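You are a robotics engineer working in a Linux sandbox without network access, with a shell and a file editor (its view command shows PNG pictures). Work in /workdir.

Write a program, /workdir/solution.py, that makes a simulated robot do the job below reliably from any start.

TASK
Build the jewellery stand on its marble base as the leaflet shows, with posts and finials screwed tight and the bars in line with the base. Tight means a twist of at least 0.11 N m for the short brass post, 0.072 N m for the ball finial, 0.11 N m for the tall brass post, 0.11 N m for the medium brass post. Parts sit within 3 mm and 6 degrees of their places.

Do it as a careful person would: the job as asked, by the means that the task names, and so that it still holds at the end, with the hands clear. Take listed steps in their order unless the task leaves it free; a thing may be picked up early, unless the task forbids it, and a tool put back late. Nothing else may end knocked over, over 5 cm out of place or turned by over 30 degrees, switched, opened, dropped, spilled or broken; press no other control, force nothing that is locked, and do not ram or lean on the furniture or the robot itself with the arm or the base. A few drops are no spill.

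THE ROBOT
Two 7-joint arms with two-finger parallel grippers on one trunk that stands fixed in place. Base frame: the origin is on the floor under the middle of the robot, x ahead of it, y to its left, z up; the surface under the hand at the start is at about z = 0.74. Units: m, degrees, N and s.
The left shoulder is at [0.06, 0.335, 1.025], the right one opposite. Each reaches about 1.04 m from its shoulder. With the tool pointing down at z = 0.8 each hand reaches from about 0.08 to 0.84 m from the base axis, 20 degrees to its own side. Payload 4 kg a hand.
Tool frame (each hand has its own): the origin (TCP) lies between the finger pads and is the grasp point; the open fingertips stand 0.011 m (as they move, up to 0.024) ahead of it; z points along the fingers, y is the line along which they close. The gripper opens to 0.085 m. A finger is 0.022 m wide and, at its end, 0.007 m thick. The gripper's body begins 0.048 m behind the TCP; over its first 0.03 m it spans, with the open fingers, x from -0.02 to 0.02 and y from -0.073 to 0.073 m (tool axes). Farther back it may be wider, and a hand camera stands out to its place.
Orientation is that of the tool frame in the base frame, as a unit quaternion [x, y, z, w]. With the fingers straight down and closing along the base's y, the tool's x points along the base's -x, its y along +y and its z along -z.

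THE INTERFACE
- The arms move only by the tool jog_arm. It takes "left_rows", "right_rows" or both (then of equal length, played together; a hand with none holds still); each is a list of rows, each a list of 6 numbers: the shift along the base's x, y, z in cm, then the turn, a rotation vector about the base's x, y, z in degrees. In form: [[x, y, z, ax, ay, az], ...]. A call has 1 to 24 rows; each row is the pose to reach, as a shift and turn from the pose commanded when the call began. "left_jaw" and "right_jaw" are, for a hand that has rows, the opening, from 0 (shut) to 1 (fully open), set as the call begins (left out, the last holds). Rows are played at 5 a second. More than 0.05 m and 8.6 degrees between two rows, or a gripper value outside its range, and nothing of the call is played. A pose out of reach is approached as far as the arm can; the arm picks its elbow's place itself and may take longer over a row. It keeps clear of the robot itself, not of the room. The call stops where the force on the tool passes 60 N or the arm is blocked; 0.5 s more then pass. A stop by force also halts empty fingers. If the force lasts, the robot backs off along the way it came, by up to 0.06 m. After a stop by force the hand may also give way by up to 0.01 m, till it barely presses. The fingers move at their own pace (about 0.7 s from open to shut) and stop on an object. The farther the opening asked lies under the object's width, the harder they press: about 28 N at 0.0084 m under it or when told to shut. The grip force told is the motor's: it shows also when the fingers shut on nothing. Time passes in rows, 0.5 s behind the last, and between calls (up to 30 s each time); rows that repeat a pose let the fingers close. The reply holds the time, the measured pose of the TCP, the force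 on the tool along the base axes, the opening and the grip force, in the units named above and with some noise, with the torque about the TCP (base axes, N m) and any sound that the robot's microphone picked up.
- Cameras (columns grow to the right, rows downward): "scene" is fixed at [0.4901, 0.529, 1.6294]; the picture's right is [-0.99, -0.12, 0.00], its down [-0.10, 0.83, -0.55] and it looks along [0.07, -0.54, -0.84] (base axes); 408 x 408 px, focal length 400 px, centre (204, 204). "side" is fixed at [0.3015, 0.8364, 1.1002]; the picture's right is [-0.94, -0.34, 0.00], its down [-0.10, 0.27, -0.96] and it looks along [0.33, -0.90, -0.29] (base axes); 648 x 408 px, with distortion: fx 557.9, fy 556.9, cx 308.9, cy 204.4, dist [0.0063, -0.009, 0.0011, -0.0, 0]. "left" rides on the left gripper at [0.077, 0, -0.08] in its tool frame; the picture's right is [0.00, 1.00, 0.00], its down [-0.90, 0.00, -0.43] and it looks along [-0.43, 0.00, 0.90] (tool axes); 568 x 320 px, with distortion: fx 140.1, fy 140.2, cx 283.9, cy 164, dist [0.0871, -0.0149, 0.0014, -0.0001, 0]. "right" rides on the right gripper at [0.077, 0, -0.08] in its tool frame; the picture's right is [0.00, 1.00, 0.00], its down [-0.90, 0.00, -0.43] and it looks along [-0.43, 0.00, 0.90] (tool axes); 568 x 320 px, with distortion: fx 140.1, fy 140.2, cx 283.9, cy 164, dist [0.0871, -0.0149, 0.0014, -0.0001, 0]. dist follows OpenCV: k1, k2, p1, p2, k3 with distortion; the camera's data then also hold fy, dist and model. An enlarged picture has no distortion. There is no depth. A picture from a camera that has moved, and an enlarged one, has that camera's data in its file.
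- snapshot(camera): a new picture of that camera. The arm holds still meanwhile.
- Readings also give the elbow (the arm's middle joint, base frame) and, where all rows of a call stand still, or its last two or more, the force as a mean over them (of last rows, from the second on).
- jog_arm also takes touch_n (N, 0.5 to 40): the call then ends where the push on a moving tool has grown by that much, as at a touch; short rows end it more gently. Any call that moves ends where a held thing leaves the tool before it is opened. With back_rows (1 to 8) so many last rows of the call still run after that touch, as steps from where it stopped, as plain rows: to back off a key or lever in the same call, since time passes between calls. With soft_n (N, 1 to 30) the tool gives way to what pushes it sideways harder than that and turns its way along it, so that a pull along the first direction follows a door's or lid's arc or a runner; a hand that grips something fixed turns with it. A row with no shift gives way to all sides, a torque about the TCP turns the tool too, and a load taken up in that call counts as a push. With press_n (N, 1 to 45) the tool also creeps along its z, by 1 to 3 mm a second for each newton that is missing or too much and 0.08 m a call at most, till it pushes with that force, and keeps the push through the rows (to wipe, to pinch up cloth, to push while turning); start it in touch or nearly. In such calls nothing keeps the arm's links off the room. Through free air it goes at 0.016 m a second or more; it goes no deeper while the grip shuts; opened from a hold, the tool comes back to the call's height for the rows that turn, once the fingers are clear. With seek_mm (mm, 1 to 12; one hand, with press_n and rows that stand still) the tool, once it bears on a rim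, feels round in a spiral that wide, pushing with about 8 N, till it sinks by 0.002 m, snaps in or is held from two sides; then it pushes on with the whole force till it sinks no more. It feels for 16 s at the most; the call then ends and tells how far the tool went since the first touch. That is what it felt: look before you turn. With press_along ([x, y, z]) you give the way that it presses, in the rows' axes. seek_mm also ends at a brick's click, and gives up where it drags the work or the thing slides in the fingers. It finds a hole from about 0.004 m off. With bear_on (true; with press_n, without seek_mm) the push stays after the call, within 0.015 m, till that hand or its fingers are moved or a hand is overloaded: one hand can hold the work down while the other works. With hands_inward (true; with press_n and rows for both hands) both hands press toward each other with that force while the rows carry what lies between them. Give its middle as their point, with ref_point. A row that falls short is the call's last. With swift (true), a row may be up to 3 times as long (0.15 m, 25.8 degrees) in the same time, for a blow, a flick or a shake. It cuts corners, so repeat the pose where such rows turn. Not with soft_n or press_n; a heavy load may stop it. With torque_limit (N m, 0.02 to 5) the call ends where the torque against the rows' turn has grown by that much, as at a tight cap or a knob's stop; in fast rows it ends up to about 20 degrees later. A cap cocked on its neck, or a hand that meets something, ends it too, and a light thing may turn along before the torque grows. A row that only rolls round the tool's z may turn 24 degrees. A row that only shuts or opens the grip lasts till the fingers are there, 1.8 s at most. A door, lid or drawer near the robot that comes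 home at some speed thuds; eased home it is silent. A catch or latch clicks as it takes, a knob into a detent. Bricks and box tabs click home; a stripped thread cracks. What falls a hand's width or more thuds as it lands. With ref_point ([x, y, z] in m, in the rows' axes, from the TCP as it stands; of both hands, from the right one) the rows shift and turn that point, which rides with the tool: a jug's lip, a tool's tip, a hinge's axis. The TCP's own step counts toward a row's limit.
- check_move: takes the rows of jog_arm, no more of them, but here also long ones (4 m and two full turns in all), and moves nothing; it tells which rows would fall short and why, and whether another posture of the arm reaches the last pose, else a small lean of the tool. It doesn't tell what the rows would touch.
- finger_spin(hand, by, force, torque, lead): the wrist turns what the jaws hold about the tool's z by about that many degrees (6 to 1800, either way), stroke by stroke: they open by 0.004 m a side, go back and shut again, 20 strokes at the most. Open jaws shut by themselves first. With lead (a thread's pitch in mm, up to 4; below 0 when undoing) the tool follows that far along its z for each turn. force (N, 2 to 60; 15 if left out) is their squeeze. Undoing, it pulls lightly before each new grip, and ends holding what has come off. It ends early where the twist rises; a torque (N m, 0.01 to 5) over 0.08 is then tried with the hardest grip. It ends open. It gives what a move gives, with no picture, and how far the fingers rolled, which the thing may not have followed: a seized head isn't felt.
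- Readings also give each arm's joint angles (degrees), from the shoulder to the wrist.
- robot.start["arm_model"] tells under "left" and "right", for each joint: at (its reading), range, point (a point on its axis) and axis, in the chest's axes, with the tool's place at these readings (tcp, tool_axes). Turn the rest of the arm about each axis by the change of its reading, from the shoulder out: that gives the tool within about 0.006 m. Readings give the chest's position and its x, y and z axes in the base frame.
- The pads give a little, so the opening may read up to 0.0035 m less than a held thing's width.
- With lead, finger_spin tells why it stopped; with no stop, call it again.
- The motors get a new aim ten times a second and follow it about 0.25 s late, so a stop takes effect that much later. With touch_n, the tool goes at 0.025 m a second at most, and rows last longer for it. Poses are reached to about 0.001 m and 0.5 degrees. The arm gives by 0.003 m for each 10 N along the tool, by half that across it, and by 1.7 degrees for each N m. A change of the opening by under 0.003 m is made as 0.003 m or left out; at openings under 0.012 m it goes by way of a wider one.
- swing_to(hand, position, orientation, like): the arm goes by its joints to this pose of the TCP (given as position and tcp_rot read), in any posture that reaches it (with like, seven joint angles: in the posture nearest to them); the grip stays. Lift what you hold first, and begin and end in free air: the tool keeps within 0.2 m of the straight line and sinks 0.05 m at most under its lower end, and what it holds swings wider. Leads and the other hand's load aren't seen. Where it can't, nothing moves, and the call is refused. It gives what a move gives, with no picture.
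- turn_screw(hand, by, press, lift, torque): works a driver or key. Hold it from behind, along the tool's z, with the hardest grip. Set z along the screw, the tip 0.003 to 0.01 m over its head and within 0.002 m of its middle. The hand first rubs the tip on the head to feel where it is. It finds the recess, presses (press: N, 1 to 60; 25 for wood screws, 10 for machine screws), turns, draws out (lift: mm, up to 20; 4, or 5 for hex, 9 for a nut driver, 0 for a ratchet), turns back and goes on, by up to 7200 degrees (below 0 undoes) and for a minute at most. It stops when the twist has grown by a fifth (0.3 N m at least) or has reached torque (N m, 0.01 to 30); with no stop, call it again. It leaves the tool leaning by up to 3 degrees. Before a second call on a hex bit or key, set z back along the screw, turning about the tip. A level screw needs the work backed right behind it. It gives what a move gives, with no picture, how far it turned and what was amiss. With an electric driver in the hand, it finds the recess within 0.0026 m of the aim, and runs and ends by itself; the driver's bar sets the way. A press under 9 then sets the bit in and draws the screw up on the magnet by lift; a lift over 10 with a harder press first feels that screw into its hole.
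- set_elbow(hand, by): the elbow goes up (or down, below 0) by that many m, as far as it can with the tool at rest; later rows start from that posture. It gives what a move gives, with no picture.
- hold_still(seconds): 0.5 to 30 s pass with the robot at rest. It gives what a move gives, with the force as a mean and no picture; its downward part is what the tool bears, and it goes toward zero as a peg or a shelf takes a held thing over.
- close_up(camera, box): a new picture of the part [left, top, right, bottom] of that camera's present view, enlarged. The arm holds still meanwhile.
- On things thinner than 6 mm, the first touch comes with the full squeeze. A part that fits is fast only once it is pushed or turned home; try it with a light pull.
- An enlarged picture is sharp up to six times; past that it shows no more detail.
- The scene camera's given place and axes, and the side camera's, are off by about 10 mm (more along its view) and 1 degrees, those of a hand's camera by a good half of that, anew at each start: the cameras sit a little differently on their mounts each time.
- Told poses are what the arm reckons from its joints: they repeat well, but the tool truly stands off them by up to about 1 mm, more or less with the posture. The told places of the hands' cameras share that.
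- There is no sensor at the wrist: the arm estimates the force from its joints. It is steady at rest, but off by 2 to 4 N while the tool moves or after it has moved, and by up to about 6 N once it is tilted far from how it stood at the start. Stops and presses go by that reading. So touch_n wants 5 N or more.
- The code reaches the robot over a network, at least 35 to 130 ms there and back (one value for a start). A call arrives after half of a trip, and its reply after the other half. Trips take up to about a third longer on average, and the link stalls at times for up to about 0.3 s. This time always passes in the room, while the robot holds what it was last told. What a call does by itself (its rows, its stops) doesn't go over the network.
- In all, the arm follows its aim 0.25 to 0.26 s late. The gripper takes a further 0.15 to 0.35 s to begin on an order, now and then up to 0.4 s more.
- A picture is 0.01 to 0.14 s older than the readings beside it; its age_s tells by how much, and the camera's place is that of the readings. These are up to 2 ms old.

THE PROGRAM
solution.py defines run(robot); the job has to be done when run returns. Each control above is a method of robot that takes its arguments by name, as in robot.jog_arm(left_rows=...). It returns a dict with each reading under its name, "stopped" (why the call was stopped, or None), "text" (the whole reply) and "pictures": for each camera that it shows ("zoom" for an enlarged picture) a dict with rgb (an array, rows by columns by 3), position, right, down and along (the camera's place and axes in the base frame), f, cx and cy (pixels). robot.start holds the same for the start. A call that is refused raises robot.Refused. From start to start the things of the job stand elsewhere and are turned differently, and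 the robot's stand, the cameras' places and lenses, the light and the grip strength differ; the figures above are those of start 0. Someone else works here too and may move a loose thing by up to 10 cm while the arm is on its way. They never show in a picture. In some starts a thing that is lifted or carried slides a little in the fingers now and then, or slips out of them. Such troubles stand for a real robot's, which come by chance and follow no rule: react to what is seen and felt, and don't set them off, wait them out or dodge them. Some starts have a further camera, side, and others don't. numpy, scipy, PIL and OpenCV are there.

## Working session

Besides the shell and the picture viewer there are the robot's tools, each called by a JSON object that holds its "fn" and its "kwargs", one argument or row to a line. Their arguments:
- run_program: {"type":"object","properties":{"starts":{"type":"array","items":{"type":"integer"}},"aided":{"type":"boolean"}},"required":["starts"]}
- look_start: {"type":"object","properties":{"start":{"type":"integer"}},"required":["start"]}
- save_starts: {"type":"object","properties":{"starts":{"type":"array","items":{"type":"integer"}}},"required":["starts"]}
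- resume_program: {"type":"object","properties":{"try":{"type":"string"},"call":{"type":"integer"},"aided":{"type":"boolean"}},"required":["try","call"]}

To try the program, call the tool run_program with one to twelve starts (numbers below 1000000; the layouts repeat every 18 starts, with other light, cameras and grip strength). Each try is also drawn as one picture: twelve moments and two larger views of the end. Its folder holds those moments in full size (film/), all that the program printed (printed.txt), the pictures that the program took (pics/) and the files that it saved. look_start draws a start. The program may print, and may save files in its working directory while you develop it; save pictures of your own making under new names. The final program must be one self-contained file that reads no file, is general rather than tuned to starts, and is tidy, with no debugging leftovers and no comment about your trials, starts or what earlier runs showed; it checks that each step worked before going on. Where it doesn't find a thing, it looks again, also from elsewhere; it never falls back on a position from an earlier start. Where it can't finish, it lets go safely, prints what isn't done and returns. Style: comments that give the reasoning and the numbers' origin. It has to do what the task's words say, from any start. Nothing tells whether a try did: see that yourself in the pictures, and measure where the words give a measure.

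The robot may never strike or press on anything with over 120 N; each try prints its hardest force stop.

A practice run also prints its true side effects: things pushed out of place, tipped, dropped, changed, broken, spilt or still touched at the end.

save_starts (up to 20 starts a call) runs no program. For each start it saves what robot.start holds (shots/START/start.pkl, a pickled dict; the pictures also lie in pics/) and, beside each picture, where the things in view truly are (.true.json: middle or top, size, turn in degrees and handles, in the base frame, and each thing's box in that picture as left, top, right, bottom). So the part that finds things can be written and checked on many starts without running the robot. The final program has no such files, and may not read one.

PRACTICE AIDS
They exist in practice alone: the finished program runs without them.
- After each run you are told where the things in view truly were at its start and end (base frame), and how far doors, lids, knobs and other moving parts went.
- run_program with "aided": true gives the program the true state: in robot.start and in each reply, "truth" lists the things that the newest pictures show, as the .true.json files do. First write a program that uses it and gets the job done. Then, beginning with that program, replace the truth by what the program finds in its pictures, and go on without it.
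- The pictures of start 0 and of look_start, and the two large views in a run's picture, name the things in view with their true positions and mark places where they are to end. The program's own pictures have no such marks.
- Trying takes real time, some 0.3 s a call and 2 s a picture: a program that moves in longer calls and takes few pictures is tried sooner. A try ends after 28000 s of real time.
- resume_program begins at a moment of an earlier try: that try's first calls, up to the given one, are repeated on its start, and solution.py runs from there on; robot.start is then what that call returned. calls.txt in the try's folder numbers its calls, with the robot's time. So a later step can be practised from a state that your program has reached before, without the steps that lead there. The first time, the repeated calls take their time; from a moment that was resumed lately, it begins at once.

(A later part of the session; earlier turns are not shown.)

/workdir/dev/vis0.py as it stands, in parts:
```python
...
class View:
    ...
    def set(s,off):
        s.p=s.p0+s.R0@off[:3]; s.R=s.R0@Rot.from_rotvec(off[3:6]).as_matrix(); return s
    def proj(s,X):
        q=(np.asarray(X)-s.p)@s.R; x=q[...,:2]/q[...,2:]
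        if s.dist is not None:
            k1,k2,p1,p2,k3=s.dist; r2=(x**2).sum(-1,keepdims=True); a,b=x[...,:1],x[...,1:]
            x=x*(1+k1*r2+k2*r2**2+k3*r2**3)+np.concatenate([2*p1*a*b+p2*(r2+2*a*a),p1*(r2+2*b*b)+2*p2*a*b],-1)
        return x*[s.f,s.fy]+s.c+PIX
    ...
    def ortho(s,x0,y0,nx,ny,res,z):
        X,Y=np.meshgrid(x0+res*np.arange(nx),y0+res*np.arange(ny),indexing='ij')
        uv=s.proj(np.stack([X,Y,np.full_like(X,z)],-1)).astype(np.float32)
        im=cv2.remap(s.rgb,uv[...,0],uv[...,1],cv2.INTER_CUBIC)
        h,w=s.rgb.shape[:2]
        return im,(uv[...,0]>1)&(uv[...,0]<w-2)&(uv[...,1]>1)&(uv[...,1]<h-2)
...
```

```bash
cd /workdir && cat runs/009_start0/printed.txt | cut -c1-330 | head -100; ls runs/009_start0 runs/009_start0/pics | head -80; cat tmp/m.py
```

```text
push t 176.6 p [0.6126 0.1181 0.8359] rot [  0.2  -0.2 180. ] w 0.016 ff 28.2 F [-0.6  0.7  2.9] M [-0.08, 0.25, 0.03] j7 -18.3 stop None
push t 177.4 p [0.6126 0.1181 0.8359] rot [  -0.2    0.2 -179.9] w 0.016 ff 28.3 F [-2.2  1.5  7.6] M [-0.07, 0.33, 0.06] j7 -18.3 stop None
push t 178.2 p [0.6126 0.1181 0.8359] rot [  -0.2    0.2 -179.9] w 0.016 ff 28.0 F [-3.6  2.  11.1] M [-0.02, 0.37, 0.03] j7 -18.3 stop None
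push t 178.9 p [0.6126 0.1181 0.8359] rot [  -0.    -0.  -179.9] w 0.016 ff 27.8 F [-5.1  2.7 15.4] M [-0.02, 0.39, 0.04] j7 -18.3 stop None
push t 179.8 p [0.6126 0.1181 0.8356] rot [   0.2   -0.  -179.9] w 0.016 ff 27.8 F [-6.3  3.4 17.9] M [-0.06, 0.3, 0.08] j7 -18.3 stop None
push t 180.5 p [0.6133 0.1181 0.8334] rot [   0.4   -0.  -179.9] w 0.016 ff 27.8 F [-5.8  3.9 18.2] M [-0.08, 0.22, 0.2] j7 -18.3 stop None
push t 181.3 p [0.6141 0.1179 0.83  ] rot [   0.5   -0.  -179.9] w 0.016 ff 27.6 F [-3.7  4.  17. ] M [-0.12, 0.17, 0.1] j7 -18.3 stop None
tl 0.1 t 186.5 p [0.6113 0.1187 0.8168] rot [  0.5  -0.2 167.9] w 0.0216 ff 0.1 F [-0.9  1.1 -0.2] M [-0.11, 0.21, 0.0] j7 -7.9 stop None
tl 0.15 t 188.3 p [0.6108 0.1181 0.8166] rot [  0.6  -0.5 155.6] w 0.0216 ff 0.0 F [-0.3  1.5  0.8] M [-0.12, 0.11, -0.04] j7 2.3 stop None
tl 0.2 t 190.4 p [0.6109 0.1183 0.817 ] rot [  0.5  -0.5 144. ] w 0.0216 ff 0.1 F [ 0.5  0.8 -0.1] M [0.0, 0.39, 0.03] j7 12.0 stop None
tl 0.3 t 192.2 p [0.6106 0.1182 0.8168] rot [  0.1  -0.1 131.8] w 0.0216 ff 0.1 F [0.7 1.9 0.1] M [-0.13, 0.26, 0.0] j7 22.5 stop None
tl 0.4 t 194.0 p [0.6104 0.1186 0.8167] rot [  0.1  -0.4 119.9] w 0.0216 ff 0.1 F [-0.7  0.7  1. ] M [0.02, -0.23, -0.04] j7 32.5 stop None
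    truth [[([0.612, 0.117, 0.81], -3.0, 0)]]
tl 0.1 t 196.2 p [0.612  0.1193 0.8168] rot [  0.4  -0.4 119.3] w 0.0156 ff 27.8 F [ 0.9  1.8 -0.7] M [-0.2, -0.01, -0.03] j7 33.1 stop stopped in row 2 (left hand): the torque grew by the amount asked; the commanded pose is now the measured one
tl 0.15 t 198.8 p [0.612  0.1199 0.817 ] rot [  0.3  -0.4 107.8] w 0.016 ff 27.7 F [0.  1.9 1. ] M [-0.19, 0.03, 0.1] j7 42.9 stop None
tl 0.2 t 200.1 p [0.6125 0.1192 0.8168] rot [  0.4  -0.5 103. ] w 0.016 ff 27.9 F [-0.5  1.4  0.8] M [-0.22, -0.1, -0.19] j7 46.9 stop stopped in row 4 (left hand): the torque grew by the amount asked; the commanded pose is now the measured one
tl 0.3 t 202.7 p [0.6128 0.119  0.8168] rot [ 0.4 -0.5 91.8] w 0.0156 ff 28.1 F [0.1 0.6 0.1] M [-0.05, 0.15, 0.11] j7 56.4 stop None
tl 0.4 t 204.4 p [0.6132 0.1203 0.8166] rot [ 0.2 -0.7 79.6] w 0.016 ff 27.6 F [2.4 3.  0.4] M [-0.18, 0.12, 0.21] j7 66.7 stop None
    truth [[([0.612, 0.117, 0.81], -6.0, 0)]]
spin t 215.3 p [0.6128 0.1183 0.8279] rot [ -0.4   0.3 110.1] w 0.0248 ff 0.0 F [0.1 1.3 1. ] M [-0.02, 0.14, 0.07] j7 41.3 stop None
fingers rolled: 40.0 | strokes: 1
    truth [[([0.612, 0.117, 0.81], -7.0, 0)]]
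bar t 226.5 p [ 0.554  -0.2692  0.7775] rot [  0.   -0.5 -89.8] w 0.018 ff 27.7 F [ 1.4 -1.   0.6] M [0.08, 0.25, -0.02] j7 58.2 stop None
down t 233.7 p [0.6146 0.1178 0.8771] rot [ -0.3   0.3 -89.7] w 0.018 ff 27.1 F [ 0.8 -0.4  0.4] M [-0.01, 0.07, -0.1] j7 49.1 stop stopped in row 1 (right hand): the force on the tool changed by as much as was asked; the commanded pose now lies on the row's line, as far along as the tool got
seek t 241.1 p [0.6111 0.1168 0.856 ] rot [  1.1   0.1 -89.8] w 0.018 ff 27.8 F [ 1.4 -0.7 -0.2] M [0.33, 0.22, -0.07] j7 45.9 stop stopped in row 3 (right hand): it sank and bears again, or is held from two sides; the commanded pose is now the measured one
    truth [[([0.611, 0.116, 0.84], -90.0, 0)], [([0.612, 0.117, 0.81], -7.0, 0)]]
finial t 252.9 p [0.6171 0.2913 0.7757] rot [-0.1  0.4 90.2] w 0.0212 ff 27.7 F [0.6 1.3 1. ] M [-0.25, 0.27, 0.06] j7 73.8 stop None
down (1.0, 0) t 260.0 p [0.6134 0.1182 0.8747] rot [  0.    0.2 150.2] w 0.0212 ff 27.1 F [-0.2  0.8  2.6] M [-0.14, 0.15, 0.02] j7 6.7 stop None
    truth [[([0.613, 0.117, 0.856], -30.0, 0)]]
down (1, -1) t 262.1 p [0.614 0.117 0.88 ] rot [ -0.2   0.2 149.7] w 0.0212 ff 28.2 F [ 0.5  1.7 -2.4] M [-0.17, 0.25, -0.14] j7 7.1 stop stopped in row 1 (left hand): the force on the tool changed by as much as was asked; the commanded pose now lies on the row's line, as far along as the tool got
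    truth [[([0.613, 0.116, 0.861], -31.0, 10)]]
turned t 264.5 p [0.6132 0.1162 0.881 ] rot [ 0.1  0.1 29.5] w 0.0212 ff 27.6 F [-3.6  0.3  2.3] M [-0.32, 0.07, -0.09] j7 98.4 stop None

    truth [[([0.611, 0.116, 0.84], -90.0, 0)], [([0.612, 0.116, 0.863], -151.0, 9)], [([0.612, 0.117, 0.81], -7.0, 0)]]
    truth [[([0.612, 0.118, 0.856], -154.0, 0)]]
turned t 272.2 p [0.6121 0.1171 0.88  ] rot [-0.1  0.1 29.5] w 0.0216 ff 27.6 F [-4.6  0.9  0.7] M [-0.13, 0.34, 0.04] j7 98.2 stop None

    truth [[([0.612, 0.117, 0.84], -90.0, 1)], [([0.613, 0.117, 0.856], 85.0, 3)], [([0.612, 0.117, 0.81], -7.0, 0)]]
    truth [[([0.612, 0.117, 0.856], 85.0, 0)]]
turned t 279.9 p [0.6122 0.1171 0.8797] rot [-0.1  0.1 29.3] w 0.0212 ff 27.4 F [-5.3  2.9  0.2] M [-0.31, 0.21, 0.0] j7 98.3 stop None

    truth [[([0.612, 0.117, 0.84], -91.0, 0)], [([0.613, 0.117, 0.856], -38.0, 2)], [([0.612, 0.117, 0.81], -7.0, 0)]]
    truth [[([0.612, 0.117, 0.856], -38.0, 0)]]
turned t 287.2 p [0.6124 0.117  0.8792] rot [-0.2  0.  29.5] w 0.0212 ff 27.6 F [-5.  -1.3  0.2] M [-0.12, 0.31, 0.1] j7 98.1 stop None

    truth [[([0.612, 0.117, 0.84], -92.0, 0)], [([0.613, 0.117, 0.857], -160.0, 3)], [([0.612, 0.117, 0.81], -7.0, 0)]]
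    truth [[([0.612, 0.117, 0.856], -163.0, 0)]]
turned t 294.9 p [0.6123 0.1173 0.8791] rot [ 0.2  0.  29.7] w 0.0208 ff 27.4 F [-4.8  0.   1.2] M [-0.23, 0.5, -0.02] j7 98.0 stop None

    truth [[([0.612, 0.117, 0.84], -92.0, 0)], [([0.613, 0.117, 0.856], 76.0, 1)], [([0.612, 0.117, 0.81], -7.0, 0)]]
    truth [[([0.613, 0.117, 0.856], 75.0, 0)]]
turned t 302.2 p [0.6123 0.1171 0.8787] rot [ 0.1  0.1 29.4] w 0.0208 ff 28.2 F [-6.   0.2  0.3] M [-0.12, 0.05, -0.09] j7 98.1 stop None

    truth [[([0.612, 0.116, 0.84], -92.0, 0)], [([0.613, 0.117, 0.857], -45.0, 1)], [([0.612, 0.117, 0.81], -7.0, 0)]]
    truth [[([0.612, 0.117, 0.856], -46.0, 0)]]
turned t 310.7 p [0.6125 0.1167 0.8784] rot [ 0.1  0.1 29.9] w 0.0208 ff 27.9 F [-3.1  4.4  2. ] M [-0.01, 0.38, -0.12] j7 97.8 stop None

    truth [[([0.612, 0.117, 0.84], -94.0, 0)], [([0.612, 0.117, 0.856], -166.0, 1)], [([0.612, 0.117, 0.81], -7.0, 0)]]
    truth [[([0.612, 0.117, 0.856], -166.0, 0)]]
turned t 317.7 p [0.6123 0.1167 0.8776] rot [ 0.1  0.  29.5] w 0.0208 ff 28.1 F [-5.1  3.8  0.8] M [-0.2, 0.41, 0.04] j7 98.1 stop None

    truth [[([0.612, 0.117, 0.84], -94.0, 0)], [([0.612, 0.117, 0.856], 74.0, 1)], [([0.612, 0.117, 0.81], -7.0, 0)]]
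    truth [[([0.612, 0.117, 0.856], 74.0, 0)]]
turned t 325.1 p [0.6125 0.1167 0.8775] rot [ 0.   0.  29.4] w 0.0208 ff 27.7 F [-5.9  2.4  0.8] M [-0.03, 0.51, -0.01] j7 98.0 stop None

    truth [[([0.611, 0.117, 0.84], -95.0, 0)], [([0.613, 0.117, 0.856], -47.0, 1)], [([0.612, 0.117, 0.81], -7.0, 0)]]
    truth [[([0.613, 0.117, 0.856], -47.0, 0)]]
turned t 332.7 p [0.6123 0.1169 0.8768] rot [ 0.   0.2 29.7] w 0.0208 ff 28.0 F [-5.   1.8 -0.5] M [0.15, 0.22, -0.09] j7 98.0 stop None

    truth [[([0.611, 0.117, 0.84], -96.0, 0)], [([0.613, 0.117, 0.856], -168.0, 1)], [([0.612, 0.117, 0.81], -7.0, 0)]]
    truth [[([0.613, 0.117, 0.856], -168.0, 0)]]
turned t 340.3 p [0.6124 0.1167 0.8767] rot [ 0.1  0.  29.5] w 0.0208 ff 27.9 F [-3.4  2.7  0.6] M [-0.13, 0.23, -0.04] j7 98.0 stop None

    truth [[([0.611, 0.117, 0.84], -96.0, 0)], [([0.613, 0.117, 0.856], 71.0, 1)], [([0.612, 0.117, 0.81], -7.0, 0)]]
    truth [[([0.613, 0.117, 0.856], 71.0, 0)]]
turned t 347.4 p [0.6124 0.1169 0.8766] rot [ 0.1  0.  29.3] w 0.0212 ff 27.3 F [-5.   3.9 -0.2] M [-0.1, 0.45, -0.08] j7 98.0 stop None

    truth [[([0.611, 0.117, 0.84], -97.0, 0)], [([0.612, 0.117, 0.856], -50.0, 1)], [([0.612, 0.117, 0.81], -7.0, 0)]]
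    truth [[([0.612, 0.117, 0.856], -50.0, 0)]]
turned t 354.4 p [0.6125 0.117  0.8761] rot [ 0.2  0.1 29.7] w 0.0212 ff 27.6 F [-4.5  0.7 -0.1] M [0.02, 0.17, 0.04] j7 97.7 stop None

    truth [[([0.611, 0.117, 0.84], -97.0, 0)], [([0.613, 0.117, 0.857], -171.0, 1)], [([0.612, 0.117, 0.81], -7.0, 0)]]
    truth [[([0.612, 0.118, 0.856], -171.0, 0)]]
runs/009_start0:
calls.txt
film
film.png
log.pkl
pics
printed.txt
solution.py

runs/009_start0/pics:
089_scene.json
089_scene.png
091_side.json
091_side.png
111_side.json
111_side.png
119_side.json
119_side.png
124_side.json
124_side.png
141_side.json
141_side.png
149_zoom.json
149_zoom.png
151_zoom.json
151_zoom.png
152_side.json
152_side.png
154_zoom.json
154_zoom.png
156_zoom.json
156_zoom.png
157_side.json
157_side.png
159_side.json
159_side.png
161_side.json
161_side.png
166_side.json
166_side.png
168_side.json
168_side.png
172_side.json
172_side.png
174_side.json
174_side.png
179_side.json
179_side.png
181_side.json
181_side.png
185_side.json
185_side.png
187_side.json
187_side.png
192_side.json
192_side.png
194_side.json
194_side.png
198_side.json
198_side.png
200_side.json
200_side.png
205_side.json
205_side.png
207_side.json
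207_side.png
211_side.json
211_side.png
213_side.json
213_side.png
217_side.json
217_side.png
220_side.json
220_side.png
224_side.json
224_side.png
226_side.json
226_side.png
230_side.json
230_side.png
import sys, cv2, numpy as np
# usage: m.py out cols scale files...
out,cols,scale=sys.argv[1],int(sys.argv[2]),float(sys.argv[3])
ims=[]
for f in sys.argv[4:]:
    im=cv2.imread(f)
    im=cv2.resize(im,None,fx=scale,fy=scale,interpolation=cv2.INTER_CUBIC if scale>1 else cv2.INTER_AREA)
    cv2.putText(im,f.split('/')[-1][:-4],(3,12),0,0.45,(0,0,255),1)
    ims.append(im)
h=max(i.shape[0] for i in ims); w=max(i.shape[1] for i in ims)
rows=(len(ims)+cols-1)//cols
M=np.zeros((rows*h,cols*w,3),np.uint8)
for k,im in enumerate(ims):
    M[k//cols*h:k//cols*h+im.shape[0],k%cols*w:k%cols*w+im.shape[1]]=im
cv2.imwrite(out,M)
```

View /workdir/start0/pics/000_side.png

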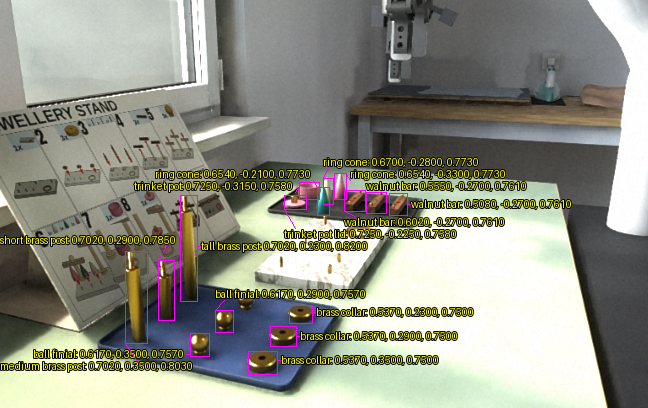

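View /workdir/start0/pics/000_scene.png

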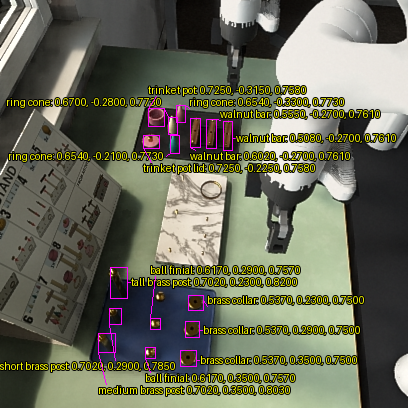

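```bash
cd /workdir && cat > tmp/r1.py <<'E'
import pickle, json, numpy as np, glob
np.set_printoptions(precision=3,suppress=True,linewidth=200)
s=pickle.load(open('shots/0/start.pkl','rb'))
print(s.keys())
print(s['arm_model'])
for k in range(18):
    s=pickle.load(open(f'shots/{k}/start.pkl','rb'))
    T={}
    for f in glob.glob(f'shots/{k}/pics/*.true.json'):
        d=json.load(open(f))
        L=d if isinstance(d,list) else d.get('things',d)
        for t in L:
            T[(t['name'],tuple(t['centre']))]=t
    print(k, s['chest position'], 'L',s['left_position'],'R',s['right_position'], list(s['pictures']))
    print('   ',[(n.split()[0][:5]+n.split()[-1][:3],c[0],c[1]) for (n,c) in sorted(T)])
E
python3 tmp/r1.py
```

```text
dict_keys(['stopped', 'text', 't', 'left_position', 'left_tcp_rot', 'left_force', 'left_moment', 'left_grip_width', 'left_finger_force', 'left_joint angles', 'left_elbow', 'right_position', 'right_tcp_rot', 'right_force', 'right_moment', 'right_grip_width', 'right_finger_force', 'right_joint angles', 'right_elbow', 'chest position', 'chest axes', 'pictures', 'arm_model'])
{'left': {'at': [3.58, 10.33, -20.28, 87.96, 3.62, 82.26, 155.79], 'range': [[-175.0, 175.0], [-126.0, 126.0], [-175.0, 175.0], [2.0, 145.0], [-175.0, 175.0], [-117.0, 117.0], [-175.0, 175.0]], 'point': [[0.06, 0.33, -0.1284], [0.0603, 0.3354, 0.0], [0.0984, 0.3394, 0.207], [0.1335, 0.3312, 0.4143], [0.3196, 0.2412, 0.387], [0.4155, 0.1983, 0.3729], [0.4156, 0.1981, 0.2054]], 'axis': [[0.0, 0.0, -1.0], [0.0624, 0.9981, 0.0], [0.179, -0.0112, 0.9838], [0.3988, 0.9149, -0.0622], [0.9052, -0.4036, -0.1332], [0.4073, 0.9133, 0.0004], [0.0015, -0.0003, -1.0]], 'slides': [False, False, False, False, False, False, False], 'tcp': [0.4159, 0.1981, 0.0634], 'tool_axes': [[-1.0, -0.0031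, -0.0015], [-0.0031, 1.0, -0.0003], [0.0015, -0.0003, -1.0]]}, 'right': {'at': [-17.17, 31.31, -55.37, 80.61, 25.64, 81.23, 141.96], 'range': [[-175.0, 175.0], [-126.0, 126.0], [-175.0, 175.0], [2.0, 145.0], [-175.0, 175.0], [-117.0, 117.0], [-175.0, 175.0]], 'point': [[0.06, -0.33, -0.1284], [0.0584, -0.3351, 0.0], [0.161, -0.3735, 0.1797], [0.2622, -0.401, 0.3622], [0.4212, -0.2692, 0.3333], [0.5036, -0.2045, 0.3172], [0.5035, -0.2044, 0.1497]], 'axis': [[0.0, 0.0, 1.0], [0.2952, 0.9554, 0.0], [-0.4965, 0.1534, -0.8544], [-0.504, 0.7505, 0.4276], [-0.7783, -0.6092, 0.1519], [-0.6164, 0.7874, -0.0002], [-0.0005, -0.0002, 1.0]], 'slides': [False, False, False, False, False, False, False], 'tcp': [0.5036, -0.2044, 0.0077], 'tool_axes': [[-1.0, -0.0002, -0.0005], [-0.0002, 1.0, 0.0002], [0.0005, 0.0002, -1.0]]}}
0 [0.0001, -0.0, 1.0248] L [0.4158, 0.1982, 1.0881] R [0.5036, -0.2041, 1.0326] ['scene', 'right', 'left', 'side']
    [('ballfin', 0.617, 0.29), ('ballfin', 0.617, 0.35), ('brasscol', 0.537, 0.23), ('brasscol', 0.537, 0.29), ('brasscol', 0.537, 0.35), ('mediupos', 0.702, 0.35), ('ringcon', 0.654, -0.33), ('ringcon', 0.654, -0.21), ('ringcon', 0.67, -0.28), ('shortpos', 0.702, 0.29), ('tallpos', 0.702, 0.23), ('trinkpot', 0.725, -0.315), ('trinklid', 0.725, -0.225), ('walnubar', 0.508, -0.27), ('walnubar', 0.555, -0.27), ('walnubar', 0.602, -0.27)]
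1 [0.0, 0.0, 1.0248] L [0.4267, 0.171, 1.0783] R [0.5189, -0.1602, 0.9881] ['scene', 'right', 'left', 'side']
    [('ballfin', 0.6, 0.278), ('ballfin', 0.604, 0.338), ('brasscol', 0.517, 0.223), ('brasscol', 0.521, 0.283), ('brasscol', 0.524, 0.343), ('mediupos', 0.689, 0.332), ('ringcon', 0.654, -0.27), ('ringcon', 0.654, -0.21), ('ringcon', 0.657, -0.32), ('shortpos', 0.685, 0.273), ('tallpos', 0.681, 0.213), ('trinkpot', 0.725, -0.315), ('trinklid', 0.739, -0.206), ('walnubar', 0.508, -0.27), ('walnubar', 0.552, -0.323), ('walnubar', 0.602, -0.27)]
2 [-0.0, -0.0001, 1.0247] L [0.4164, 0.1954, 1.0732] R [0.4997, -0.2141, 1.005] ['scene', 'right', 'left', 'side']
    [('ballfin', 0.617, 0.285), ('ballfin', 0.618, 0.345), ('brasscol', 0.536, 0.227), ('brasscol', 0.537, 0.287), ('brasscol', 0.538, 0.347), ('mediupos', 0.703, 0.344), ('ringcon', 0.654, -0.33), ('ringcon', 0.654, -0.21), ('ringcon', 0.749, -0.095), ('shortpos', 0.702, 0.284), ('tallpos', 0.701, 0.224), ('trinkpot', 0.725, -0.315), ('trinklid', 0.725, -0.225), ('walnubar', 0.508, -0.27), ('walnubar', 0.555, -0.27), ('walnubar', 0.602, -0.27)]
3 [-0.0, 0.0001, 1.0247] L [0.4764, 0.2632, 1.0609] R [0.5019, -0.209, 1.0432] ['scene', 'right', 'left', 'side']
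    [('ballfin', 0.656, 0.329), ('ballfin', 0.657, 0.389), ('brasscol', 0.574, 0.27), ('brasscol', 0.576, 0.33), ('brasscol', 0.577, 0.39), ('mediupos', 0.742, 0.387), ('ringcon', 0.704, -0.28), ('ringcon', 0.704, -0.22), ('ringcon', 0.704, -0.16), ('shortpos', 0.741, 0.327), ('tallpos', 0.739, 0.267), ('trinkpot', 0.775, -0.265), ('trinklid', 0.775, -0.175), ('walnubar', 0.558, -0.22), ('walnubar', 0.605, -0.22), ('walnubar', 0.652, -0.22)]
4 [-0.0, 0.0001, 1.0248] L [0.4443, 0.119, 1.068] R [0.5007, -0.2109, 1.0326] ['scene', 'right', 'left', 'side']
    [('ballfin', 0.65, 0.24), ('ballfin', 0.65, 0.3), ('brasscol', 0.57, 0.18), ('brasscol', 0.57, 0.24), ('brasscol', 0.57, 0.3), ('mediupos', 0.735, 0.3), ('ringcon', 0.704, -0.38), ('ringcon', 0.704, -0.32), ('ringcon', 0.704, -0.26), ('shortpos', 0.735, 0.24), ('tallpos', 0.735, 0.18), ('trinkpot', 0.775, -0.365), ('trinklid', 0.775, -0.275), ('walnubar', 0.558, -0.32), ('walnubar', 0.605, -0.32), ('walnubar', 0.652, -0.32)]
5 [0.0002, -0.0, 1.0247] L [0.5133, 0.1797, 1.0377] R [0.5024, -0.2077, 1.0444] ['scene', 'right', 'left', 'side']
    [('ballfin', 0.617, 0.293), ('ballfin', 0.621, 0.353), ('brasscol', 0.534, 0.237), ('brasscol', 0.538, 0.297), ('brasscol', 0.541, 0.357), ('mediupos', 0.706, 0.348), ('ringcon', 0.654, -0.33), ('ringcon', 0.654, -0.27), ('ringcon', 0.654, -0.21), ('shortpos', 0.702, 0.288), ('tallpos', 0.699, 0.228), ('trinkpot', 0.725, -0.315), ('trinklid', 0.713, -0.213), ('walnubar', 0.508, -0.27), ('walnubar', 0.55, -0.315), ('walnubar', 0.602, -0.27)]
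6 [0.0001, 0.0002, 1.0247] L [0.4493, 0.098, 1.0571] R [0.4509, -0.3026, 1.0892] ['scene', 'right', 'left', 'side']
    [('ballfin', 0.601, 0.238), ('ballfin', 0.602, 0.179), ('brasscol', 0.521, 0.237), ('brasscol', 0.522, 0.177), ('brasscol', 0.524, 0.117), ('mediupos', 0.686, 0.24), ('ringcon', 0.654, -0.43), ('ringcon', 0.654, -0.37), ('ringcon', 0.654, -0.31), ('shortpos', 0.687, 0.18), ('tallpos', 0.689, 0.12), ('trinkpot', 0.725, -0.415), ('trinklid', 0.725, -0.325), ('walnubar', 0.508, -0.37), ('walnubar', 0.555, -0.37), ('walnubar', 0.602, -0.37)]
7 [-0.0, -0.0, 1.0248] L [0.4285, 0.1659, 1.0726] R [0.507, -0.196, 1.0541] ['scene', 'right', 'left', 'side']
    [('ballfin', 0.609, 0.282), ('ballfin', 0.612, 0.342), ('brasscol', 0.526, 0.227), ('brasscol', 0.529, 0.287), ('brasscol', 0.532, 0.347), ('mediupos', 0.697, 0.338), ('ringcon', 0.652, -0.312), ('ringcon', 0.654, -0.27), ('ringcon', 0.749, -0.091), ('shortpos', 0.694, 0.278), ('tallpos', 0.691, 0.218), ('trinkpot', 0.732, -0.297), ('trinklid', 0.725, -0.225), ('walnubar', 0.508, -0.27), ('walnubar', 0.555, -0.27), ('walnubar', 0.602, -0.27)]
8 [-0.0002, 0.0001, 1.0247] L [0.5037, 0.2041, 1.0194] R [0.5185, -0.1624, 1.0245] ['scene', 'right', 'left', 'side']
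    [('ballfin', 0.598, 0.27), ('ballfin', 0.602, 0.33), ('brasscol', 0.513, 0.216), ('brasscol', 0.518, 0.276), ('brasscol', 0.523, 0.336), ('mediupos', 0.687, 0.323), ('ringcon', 0.654, -0.33), ('ringcon', 0.654, -0.27), ('ringcon', 0.654, -0.21), ('shortpos', 0.682, 0.263), ('tallpos', 0.678, 0.203), ('trinkpot', 0.725, -0.315), ('trinklid', 0.725, -0.225), ('walnubar', 0.508, -0.27), ('walnubar', 0.555, -0.27), ('walnubar', 0.602, -0.27)]
9 [0.0001, -0.0001, 1.0249] L [0.5092, 0.29, 1.0383] R [0.508, -0.1939, 1.0362] ['scene', 'right', 'left', 'side']
    [('ballfin', 0.653, 0.332), ('ballfin', 0.659, 0.392), ('brasscol', 0.567, 0.281), ('brasscol', 0.573, 0.34), ('brasscol', 0.58, 0.4), ('mediupos', 0.744, 0.383), ('ringcon', 0.704, -0.22), ('ringcon', 0.704, -0.16), ('ringcon', 0.705, -0.265), ('shortpos', 0.737, 0.323), ('tallpos', 0.731, 0.263), ('trinkpot', 0.777, -0.253), ('trinklid', 0.775, -0.175), ('walnubar', 0.558, -0.22), ('walnubar', 0.605, -0.22), ('walnubar', 0.652, -0.22)]
10 [-0.0001, 0.0001, 1.0247] L [0.438, 0.1405, 1.0759] R [0.3608, -0.693, 1.0122] ['scene', 'right', 'left', 'side']
    [('ballfin', 0.66, 0.182), ('ballfin', 0.67, 0.241), ('brasscol', 0.572, 0.136), ('brasscol', 0.581, 0.195), ('brasscol', 0.591, 0.254), ('mediupos', 0.754, 0.228), ('ringcon', 0.704, -0.43), ('ringcon', 0.704, -0.37), ('ringcon', 0.704, -0.31), ('shortpos', 0.744, 0.169), ('tallpos', 0.735, 0.109), ('trinkpot', 0.775, -0.391), ('trinklid', 0.766, -0.298), ('walnubar', 0.558, -0.37), ('walnubar', 0.605, -0.37), ('walnubar', 0.652, -0.37)]
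11 [-0.0002, -0.0001, 1.0249] L [0.4509, 0.3028, 1.0904] R [0.5276, -0.1309, 1.0307] ['scene', 'right', 'left', 'side']
    [('ballfin', 0.619, 0.393), ('ballfin', 0.624, 0.453), ('brasscol', 0.536, 0.339), ('brasscol', 0.54, 0.399), ('brasscol', 0.544, 0.459), ('mediupos', 0.708, 0.448), ('ringcon', 0.654, -0.23), ('ringcon', 0.654, -0.11), ('ringcon', 0.669, -0.18), ('shortpos', 0.704, 0.388), ('tallpos', 0.7, 0.328), ('trinkpot', 0.733, -0.223), ('trinklid', 0.725, -0.125), ('walnubar', 0.508, -0.17), ('walnubar', 0.555, -0.17), ('walnubar', 0.602, -0.17)]
12 [0.0, -0.0001, 1.0249] L [0.4771, 0.2596, 1.075] R [0.5065, -0.1951, 1.051] ['scene', 'right', 'left', 'side']
    [('ballfin', 0.656, 0.397), ('ballfin', 0.659, 0.337), ('brasscol', 0.577, 0.393), ('brasscol', 0.579, 0.333), ('brasscol', 0.582, 0.273), ('mediupos', 0.741, 0.4), ('ringcon', 0.704, -0.22), ('ringcon', 0.704, -0.16), ('ringcon', 0.715, -0.27), ('shortpos', 0.744, 0.34), ('tallpos', 0.747, 0.28), ('trinkpot', 0.784, -0.266), ('trinklid', 0.775, -0.175), ('walnubar', 0.558, -0.22), ('walnubar', 0.605, -0.22), ('walnubar', 0.652, -0.22)]
13 [0.0, -0.0001, 1.0248] L [0.4882, 0.2387, 1.0645] R [0.4151, -0.1977, 1.0824] ['scene', 'right', 'left', 'side']
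    [('ballfin', 0.664, 0.29), ('ballfin', 0.666, 0.35), ('brasscol', 0.582, 0.232), ('brasscol', 0.584, 0.292), ('brasscol', 0.586, 0.352), ('mediupos', 0.751, 0.347), ('ringcon', 0.704, -0.33), ('ringcon', 0.704, -0.27), ('ringcon', 0.704, -0.21), ('shortpos', 0.749, 0.287), ('tallpos', 0.747, 0.227), ('trinkpot', 0.787, -0.289), ('trinklid', 0.762, -0.217), ('walnubar', 0.558, -0.27), ('walnubar', 0.605, -0.27), ('walnubar', 0.652, -0.27)]
14 [-0.0, 0.0, 1.0247] L [0.5068, 0.2831, 1.0226] R [0.5048, -0.2009, 1.0535] ['scene', 'right', 'left', 'side']
    [('ballfin', 0.605, 0.289), ('ballfin', 0.611, 0.348), ('brasscol', 0.52, 0.236), ('brasscol', 0.526, 0.296), ('brasscol', 0.531, 0.355), ('mediupos', 0.695, 0.341), ('ringcon', 0.654, -0.33), ('ringcon', 0.654, -0.27), ('ringcon', 0.654, -0.21), ('shortpos', 0.69, 0.281), ('tallpos', 0.685, 0.221), ('trinkpot', 0.725, -0.315), ('trinklid', 0.725, -0.225), ('walnubar', 0.508, -0.27), ('walnubar', 0.555, -0.27), ('walnubar', 0.602, -0.27)]
15 [0.0002, 0.0002, 1.0248] L [0.5203, 0.1569, 1.0067] R [0.4785, -0.2577, 1.0353] ['scene', 'right', 'left', 'side']
    [('ballfin', 0.667, 0.246), ('ballfin', 0.668, 0.186), ('brasscol', 0.587, 0.244), ('brasscol', 0.588, 0.184), ('brasscol', 0.59, 0.124), ('mediupos', 0.752, 0.248), ('ringcon', 0.704, -0.43), ('ringcon', 0.704, -0.37), ('ringcon', 0.704, -0.31), ('shortpos', 0.753, 0.188), ('tallpos', 0.755, 0.129), ('trinkpot', 0.775, -0.415), ('trinklid', 0.768, -0.353), ('walnubar', 0.558, -0.37), ('walnubar', 0.605, -0.37), ('walnubar', 0.648, -0.427)]
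16 [0.0001, -0.0, 1.0247] L [0.4566, 0.2947, 1.0735] R [0.4396, -0.1345, 1.0738] ['scene', 'right', 'left', 'side']
    [('ballfin', 0.65, 0.34), ('ballfin', 0.65, 0.4), ('brasscol', 0.57, 0.28), ('brasscol', 0.57, 0.34), ('brasscol', 0.57, 0.4), ('mediupos', 0.735, 0.4), ('ringcon', 0.703, -0.237), ('ringcon', 0.704, -0.28), ('ringcon', 0.704, -0.16), ('shortpos', 0.735, 0.34), ('tallpos', 0.735, 0.28), ('trinkpot', 0.775, -0.265), ('trinklid', 0.775, -0.175), ('walnubar', 0.558, -0.22), ('walnubar', 0.605, -0.22), ('walnubar', 0.652, -0.22)]
17 [0.0001, -0.0001, 1.0248] L [0.4849, 0.2447, 1.0343] R [0.5324, -0.1085, 1.0036] ['scene', 'right', 'left', 'side']
    [('ballfin', 0.606, 0.399), ('ballfin', 0.609, 0.339), ('brasscol', 0.526, 0.396), ('brasscol', 0.529, 0.336), ('brasscol', 0.532, 0.276), ('mediupos', 0.691, 0.403), ('ringcon', 0.654, -0.22), ('ringcon', 0.654, -0.16), ('ringcon', 0.669, -0.281), ('shortpos', 0.694, 0.343), ('tallpos', 0.696, 0.283), ('trinkpot', 0.725, -0.265), ('trinklid', 0.716, -0.195), ('walnubar', 0.508, -0.22), ('walnubar', 0.555, -0.22), ('walnubar', 0.602, -0.22)]
```

```bash
cd /workdir && cat > tmp/r2.py <<'E'
import pickle, numpy as np
from scipy.spatial.transform import Rotation as Rot
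np.set_printoptions(precision=4,suppress=True,linewidth=200)
s=pickle.load(open('shots/0/start.pkl','rb'))
def fk(m,q):
    R=np.eye(3); t=np.zeros(3); P=[];A=[]
    for a,p,d in zip(m['axis'],m['point'],np.array(q)-m['at']):
        a=np.array(a);a/=np.linalg.norm(a);p=np.array(p)
        P.append(R@p+t);A.append(R@a)
        r=Rot.from_rotvec(a*d,degrees=True).as_matrix()
        t=t+R@(p-r@p); R=R@r
    return R@m['tcp']+t, R@np.array(m['tool_axes']).T, np.array(P),np.array(A)
for side in ('left','right'):
    m=s['arm_model'][side]
    p,R,P,A=fk(m,np.zeros(7)); print(side,p,'\n',R,'\n',P,'\n',A)
    for e in (2,5,10,15,20,25,30,40,50):
        p,R,P,A=fk(m,[0,0,0,e,0,0,0]); print(e,np.linalg.norm(P[5]-P[1]),np.linalg.norm(p-P[5]))
E
python3 tmp/r2.py; python3 tmp/m.py tmp/a.png 6 0.8 $(for k in $(seq 0 17); do ls shots/$k/pics/*scene.png; done)
```

```text
left [0.0602 0.3286 1.0446] 
 [[-1.      0.0001  0.0001]
 [-0.0001 -1.     -0.    ]
 [ 0.0001 -0.      1.    ]] 
 [[ 0.06    0.33   -0.1284]
 [ 0.06    0.3354 -0.    ]
 [ 0.06    0.3418  0.2104]
 [ 0.06    0.3354  0.4207]
 [ 0.06    0.329   0.6291]
 [ 0.06    0.3289  0.7351]
 [ 0.0601  0.3286  0.9026]] 
 [[ 0.      0.     -1.    ]
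 [-0.      1.      0.    ]
 [ 0.     -0.      1.    ]
 [-0.0001  1.     -0.    ]
 [ 0.0001  0.0001  1.    ]
 [-0.0001  1.     -0.    ]
 [ 0.0001 -0.      1.    ]]
2 0.7350696847486002 0.3095004350800389
5 0.7344967645178078 0.30950043508003866
10 0.7324472026331749 0.3095004350800388
15 0.7290331089662462 0.30950043508003894
20 0.7242614025066347 0.3095004350800388
25 0.7181417669482792 0.3095004350800388
30 0.7106866450510765 0.3095004350800388
40 0.691833470758191 0.3095004350800386
50 0.6678563738122323 0.30950043508003894
right [ 0.0601 -0.3285  1.0447] 
 [[-1.      0.     -0.    ]
 [-0.     -1.      0.0001]
 [-0.      0.0001  1.    ]] 
 [[ 0.06   -0.33   -0.1284]
 [ 0.06   -0.3353  0.    ]
 [ 0.06   -0.3417  0.2104]
 [ 0.06   -0.3353  0.4208]
 [ 0.0599 -0.3289  0.6292]
 [ 0.0599 -0.3288  0.7352]
 [ 0.06   -0.3286  0.9027]] 
 [[ 0.      0.      1.    ]
 [ 0.      1.      0.    ]
 [ 0.     -0.     -1.    ]
 [-0.      1.     -0.    ]
 [ 0.0001 -0.     -1.    ]
 [ 0.      1.     -0.    ]
 [ 0.     -0.0001 -1.    ]]
2 0.7351038675117785 0.30950006439072075
5 0.7345296514098715 0.30950006439072075
10 0.7324778791116222 0.30950006439072053
15 0.7290615156169094 0.30950006439072053
20 0.7242874844858134 0.3095000643907208
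25 0.718165474094779 0.3095000643907207
30 0.7107079319953151 0.3095000643907207
40 0.6918498008879732 0.30950006439072053
50 0.6678676258008006 0.30950006439072053
```

View /workdir/tmp/a.png

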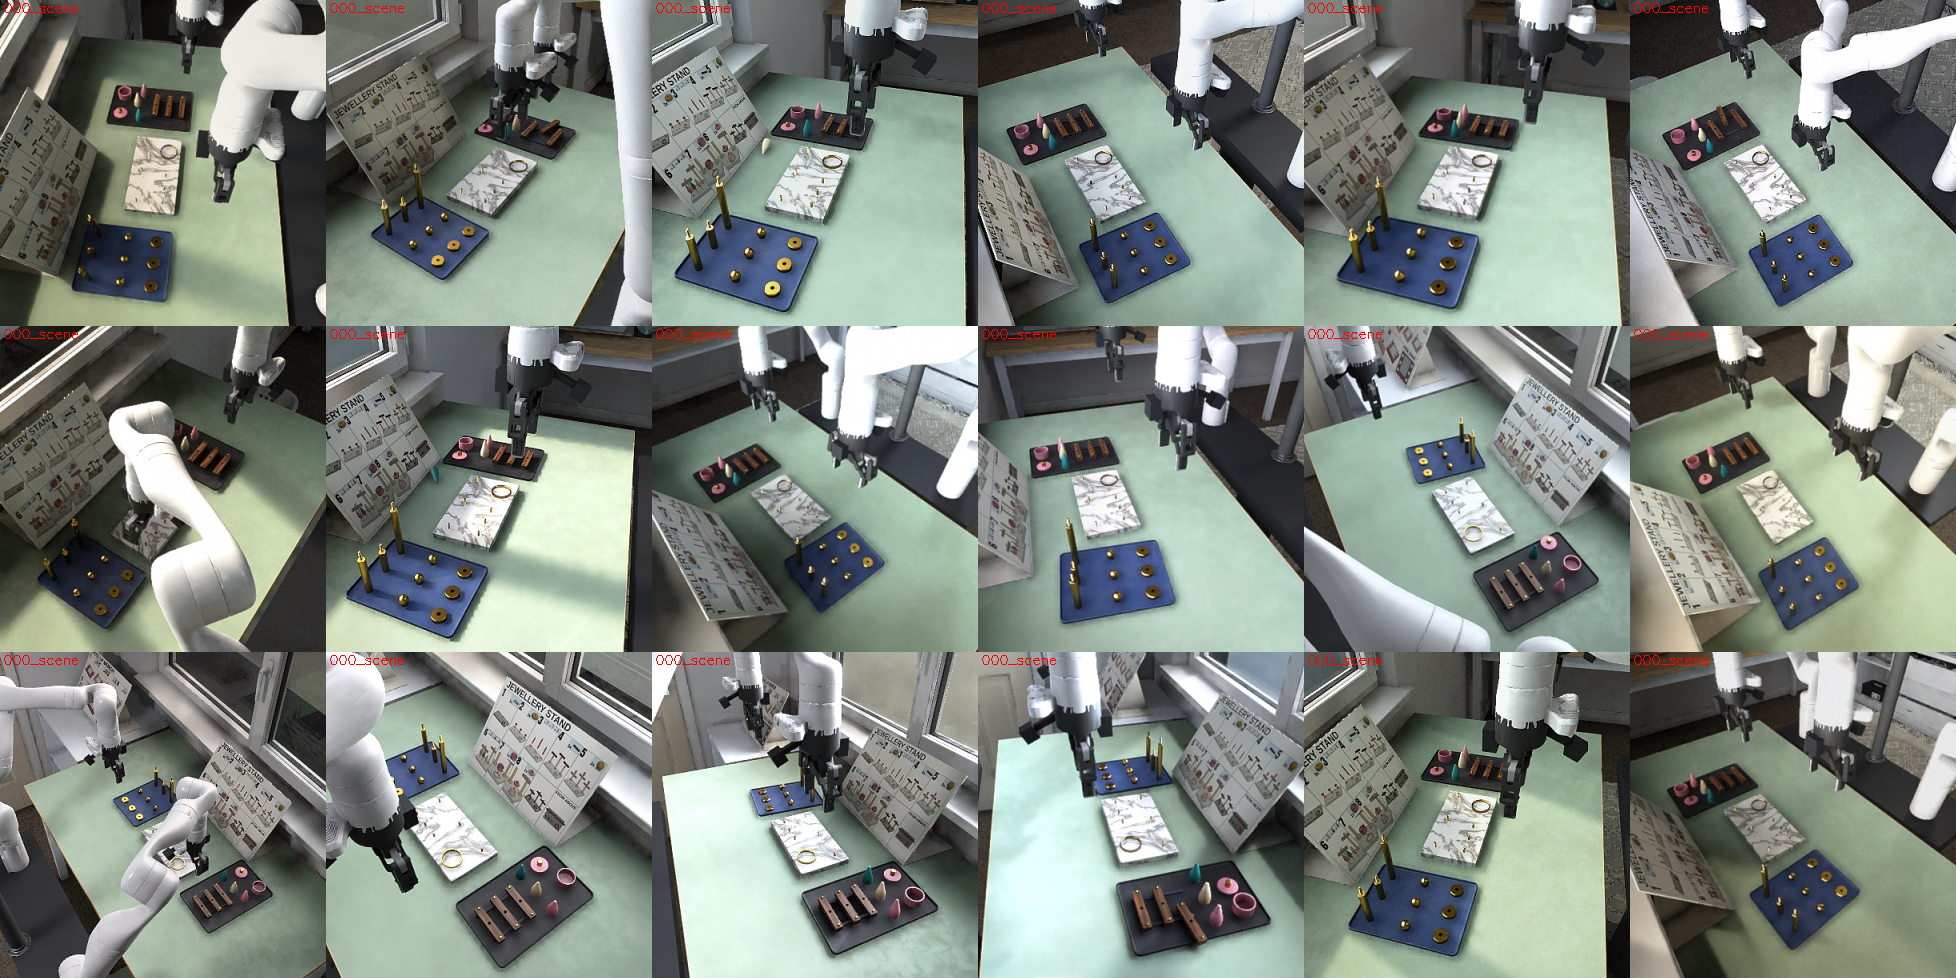

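```bash
cd /workdir && cat > tmp/r3.py <<'E'
import sys; sys.path.insert(0,'dev')
from vis0 import *
import json,glob
outs=[]
for k in range(18):
    s=pickle.load(open(f'shots/{k}/start.pkl','rb'))
    V=View(s['pictures']['scene'])
    d=json.load(open(f'shots/{k}/pics/000_scene.true.json'))
    L=d if isinstance(d,list) else d.get('things',d)
    if k==0: print(L[0])
    X=np.array([t['centre'] for t in L]); B=np.array([t['box'] for t in L],float); uv=(B[:,:2]+B[:,2:])/2
    f=lambda o:np.r_[(V.set(o).proj(X)+0.5-uv).ravel(),o[:3]/0.01*0.5,o[3:]/0.017*0.5]
    o=least_squares(f,np.zeros(6),loss='soft_l1').x; V.set(o)
    im,ok=V.ortho(0.40,-0.32,500,640,0.001,0.76)
    g=im.astype(float); m=(g.min(-1)/g.max(-1).clip(1)>0.86)&(g.max(-1)>120)
    m=cv2.morphologyEx(m.astype(np.uint8),cv2.MORPH_CLOSE,np.ones((9,9)))
    best=None
    for a in np.arange(-16,16.1,1):
        K=np.zeros((330,330),np.float32)
        c,sn=np.cos(np.radians(a)),np.sin(np.radians(a))
        Xx,Yy=np.meshgrid(np.arange(330)-164.5,np.arange(330)-164.5,indexing='ij')
        u=c*Xx+sn*Yy; v=-sn*Xx+c*Yy
        K[(abs(u)<82)&(abs(v)<147)]=-1; K[(abs(u)<70)&(abs(v)<135)]=1
        sc=cv2.filter2D(m.astype(np.float32),-1,K,borderType=cv2.BORDER_CONSTANT)
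        sc[:120]=0; sc[270:]=0
        i=np.unravel_index(sc.argmax(),sc.shape)
        if best is None or sc[i]>best[0]: best=(sc[i],a,i)
    sc,a,i=best; c=np.array([0.40+i[0]*0.001,-0.32+i[1]*0.001])
    R=np.array([[np.cos(np.radians(a)),-np.sin(np.radians(a))],[np.sin(np.radians(a)),np.cos(np.radians(a))]])
    txt=''
    for y,z in ((0.1076,0.875),(0,0.945),(-0.1076,0.91)):
        p=c+R@[0.039,y]
        dl=np.linalg.norm([p[0]-0.06,p[1]-0.335,z+0.3095-1.025]); dr=np.linalg.norm([p[0]-0.06,p[1]+0.335,z+0.3095-1.025])
        txt+=f'  [{p[0]:.3f} {p[1]:.3f}] L{dl:.3f} R{dr:.3f}'
        cv2.circle(im,(int((p[1]+0.32)*1000),int((p[0]-0.40)*1000)),4,(255,0,0),1)
    print(k,c,a,int(sc),txt)
    outs.append(im[::-1,::-1,::-1])
M=np.vstack([np.hstack(outs[i:i+6]) for i in (0,6,12)])
cv2.imwrite('tmp/a.png',cv2.resize(M,None,fx=0.5,fy=0.5,interpolation=cv2.INTER_AREA))
E
python3 tmp/r3.py
```

```text
{'name': 'brass collar', 'centre': [0.537, 0.35, 0.75], 'size': [0.032, 0.03, 0.01], 'yaw': -90.0, 'tilt': 0, 'foot_top_z': [0.745, 0.755], 'box': [180, 350, 196, 366]}
0 [0.566 0.01 ] 0.0 23396   [0.605 0.118] L0.608 R0.726  [0.605 0.010] L0.675 R0.685  [0.605 -0.098] L0.722 R0.625
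1 [0.567 0.011] 0.0 31467   [0.606 0.119] L0.609 R0.728  [0.606 0.011] L0.675 R0.686  [0.606 -0.097] L0.723 R0.627
2 [0.577 0.003] 1.0 31837   [0.614 0.111] L0.619 R0.729  [0.616 0.004] L0.687 R0.690  [0.618 -0.104] L0.736 R0.634
3 [0.629 0.06 ] 0.0 31790   [0.668 0.168] L0.650 R0.805  [0.668 0.060] L0.706 R0.760  [0.668 -0.048] L0.744 R0.700
4 [ 0.615 -0.065] 0.0 31283   [0.654 0.043] L0.681 R0.722  [0.654 -0.065] L0.752 R0.692  [0.654 -0.173] L0.805 R0.646
5 [ 0.594 -0.03 ] 0.0 29474   [0.633 0.078] L0.648 R0.724  [0.633 -0.030] L0.717 R0.688  [0.633 -0.138] L0.768 R0.636Traceback (most recent call last):
  File "/workdir/tmp/r3.py", line 11, in <module>
    X=np.array([t['centre'] for t in L]); B=np.array([t['box'] for t in L],float); uv=(B[:,:2]+B[:,2:])/2
                                                      ~^^^^^^^
KeyError: 'box'
```

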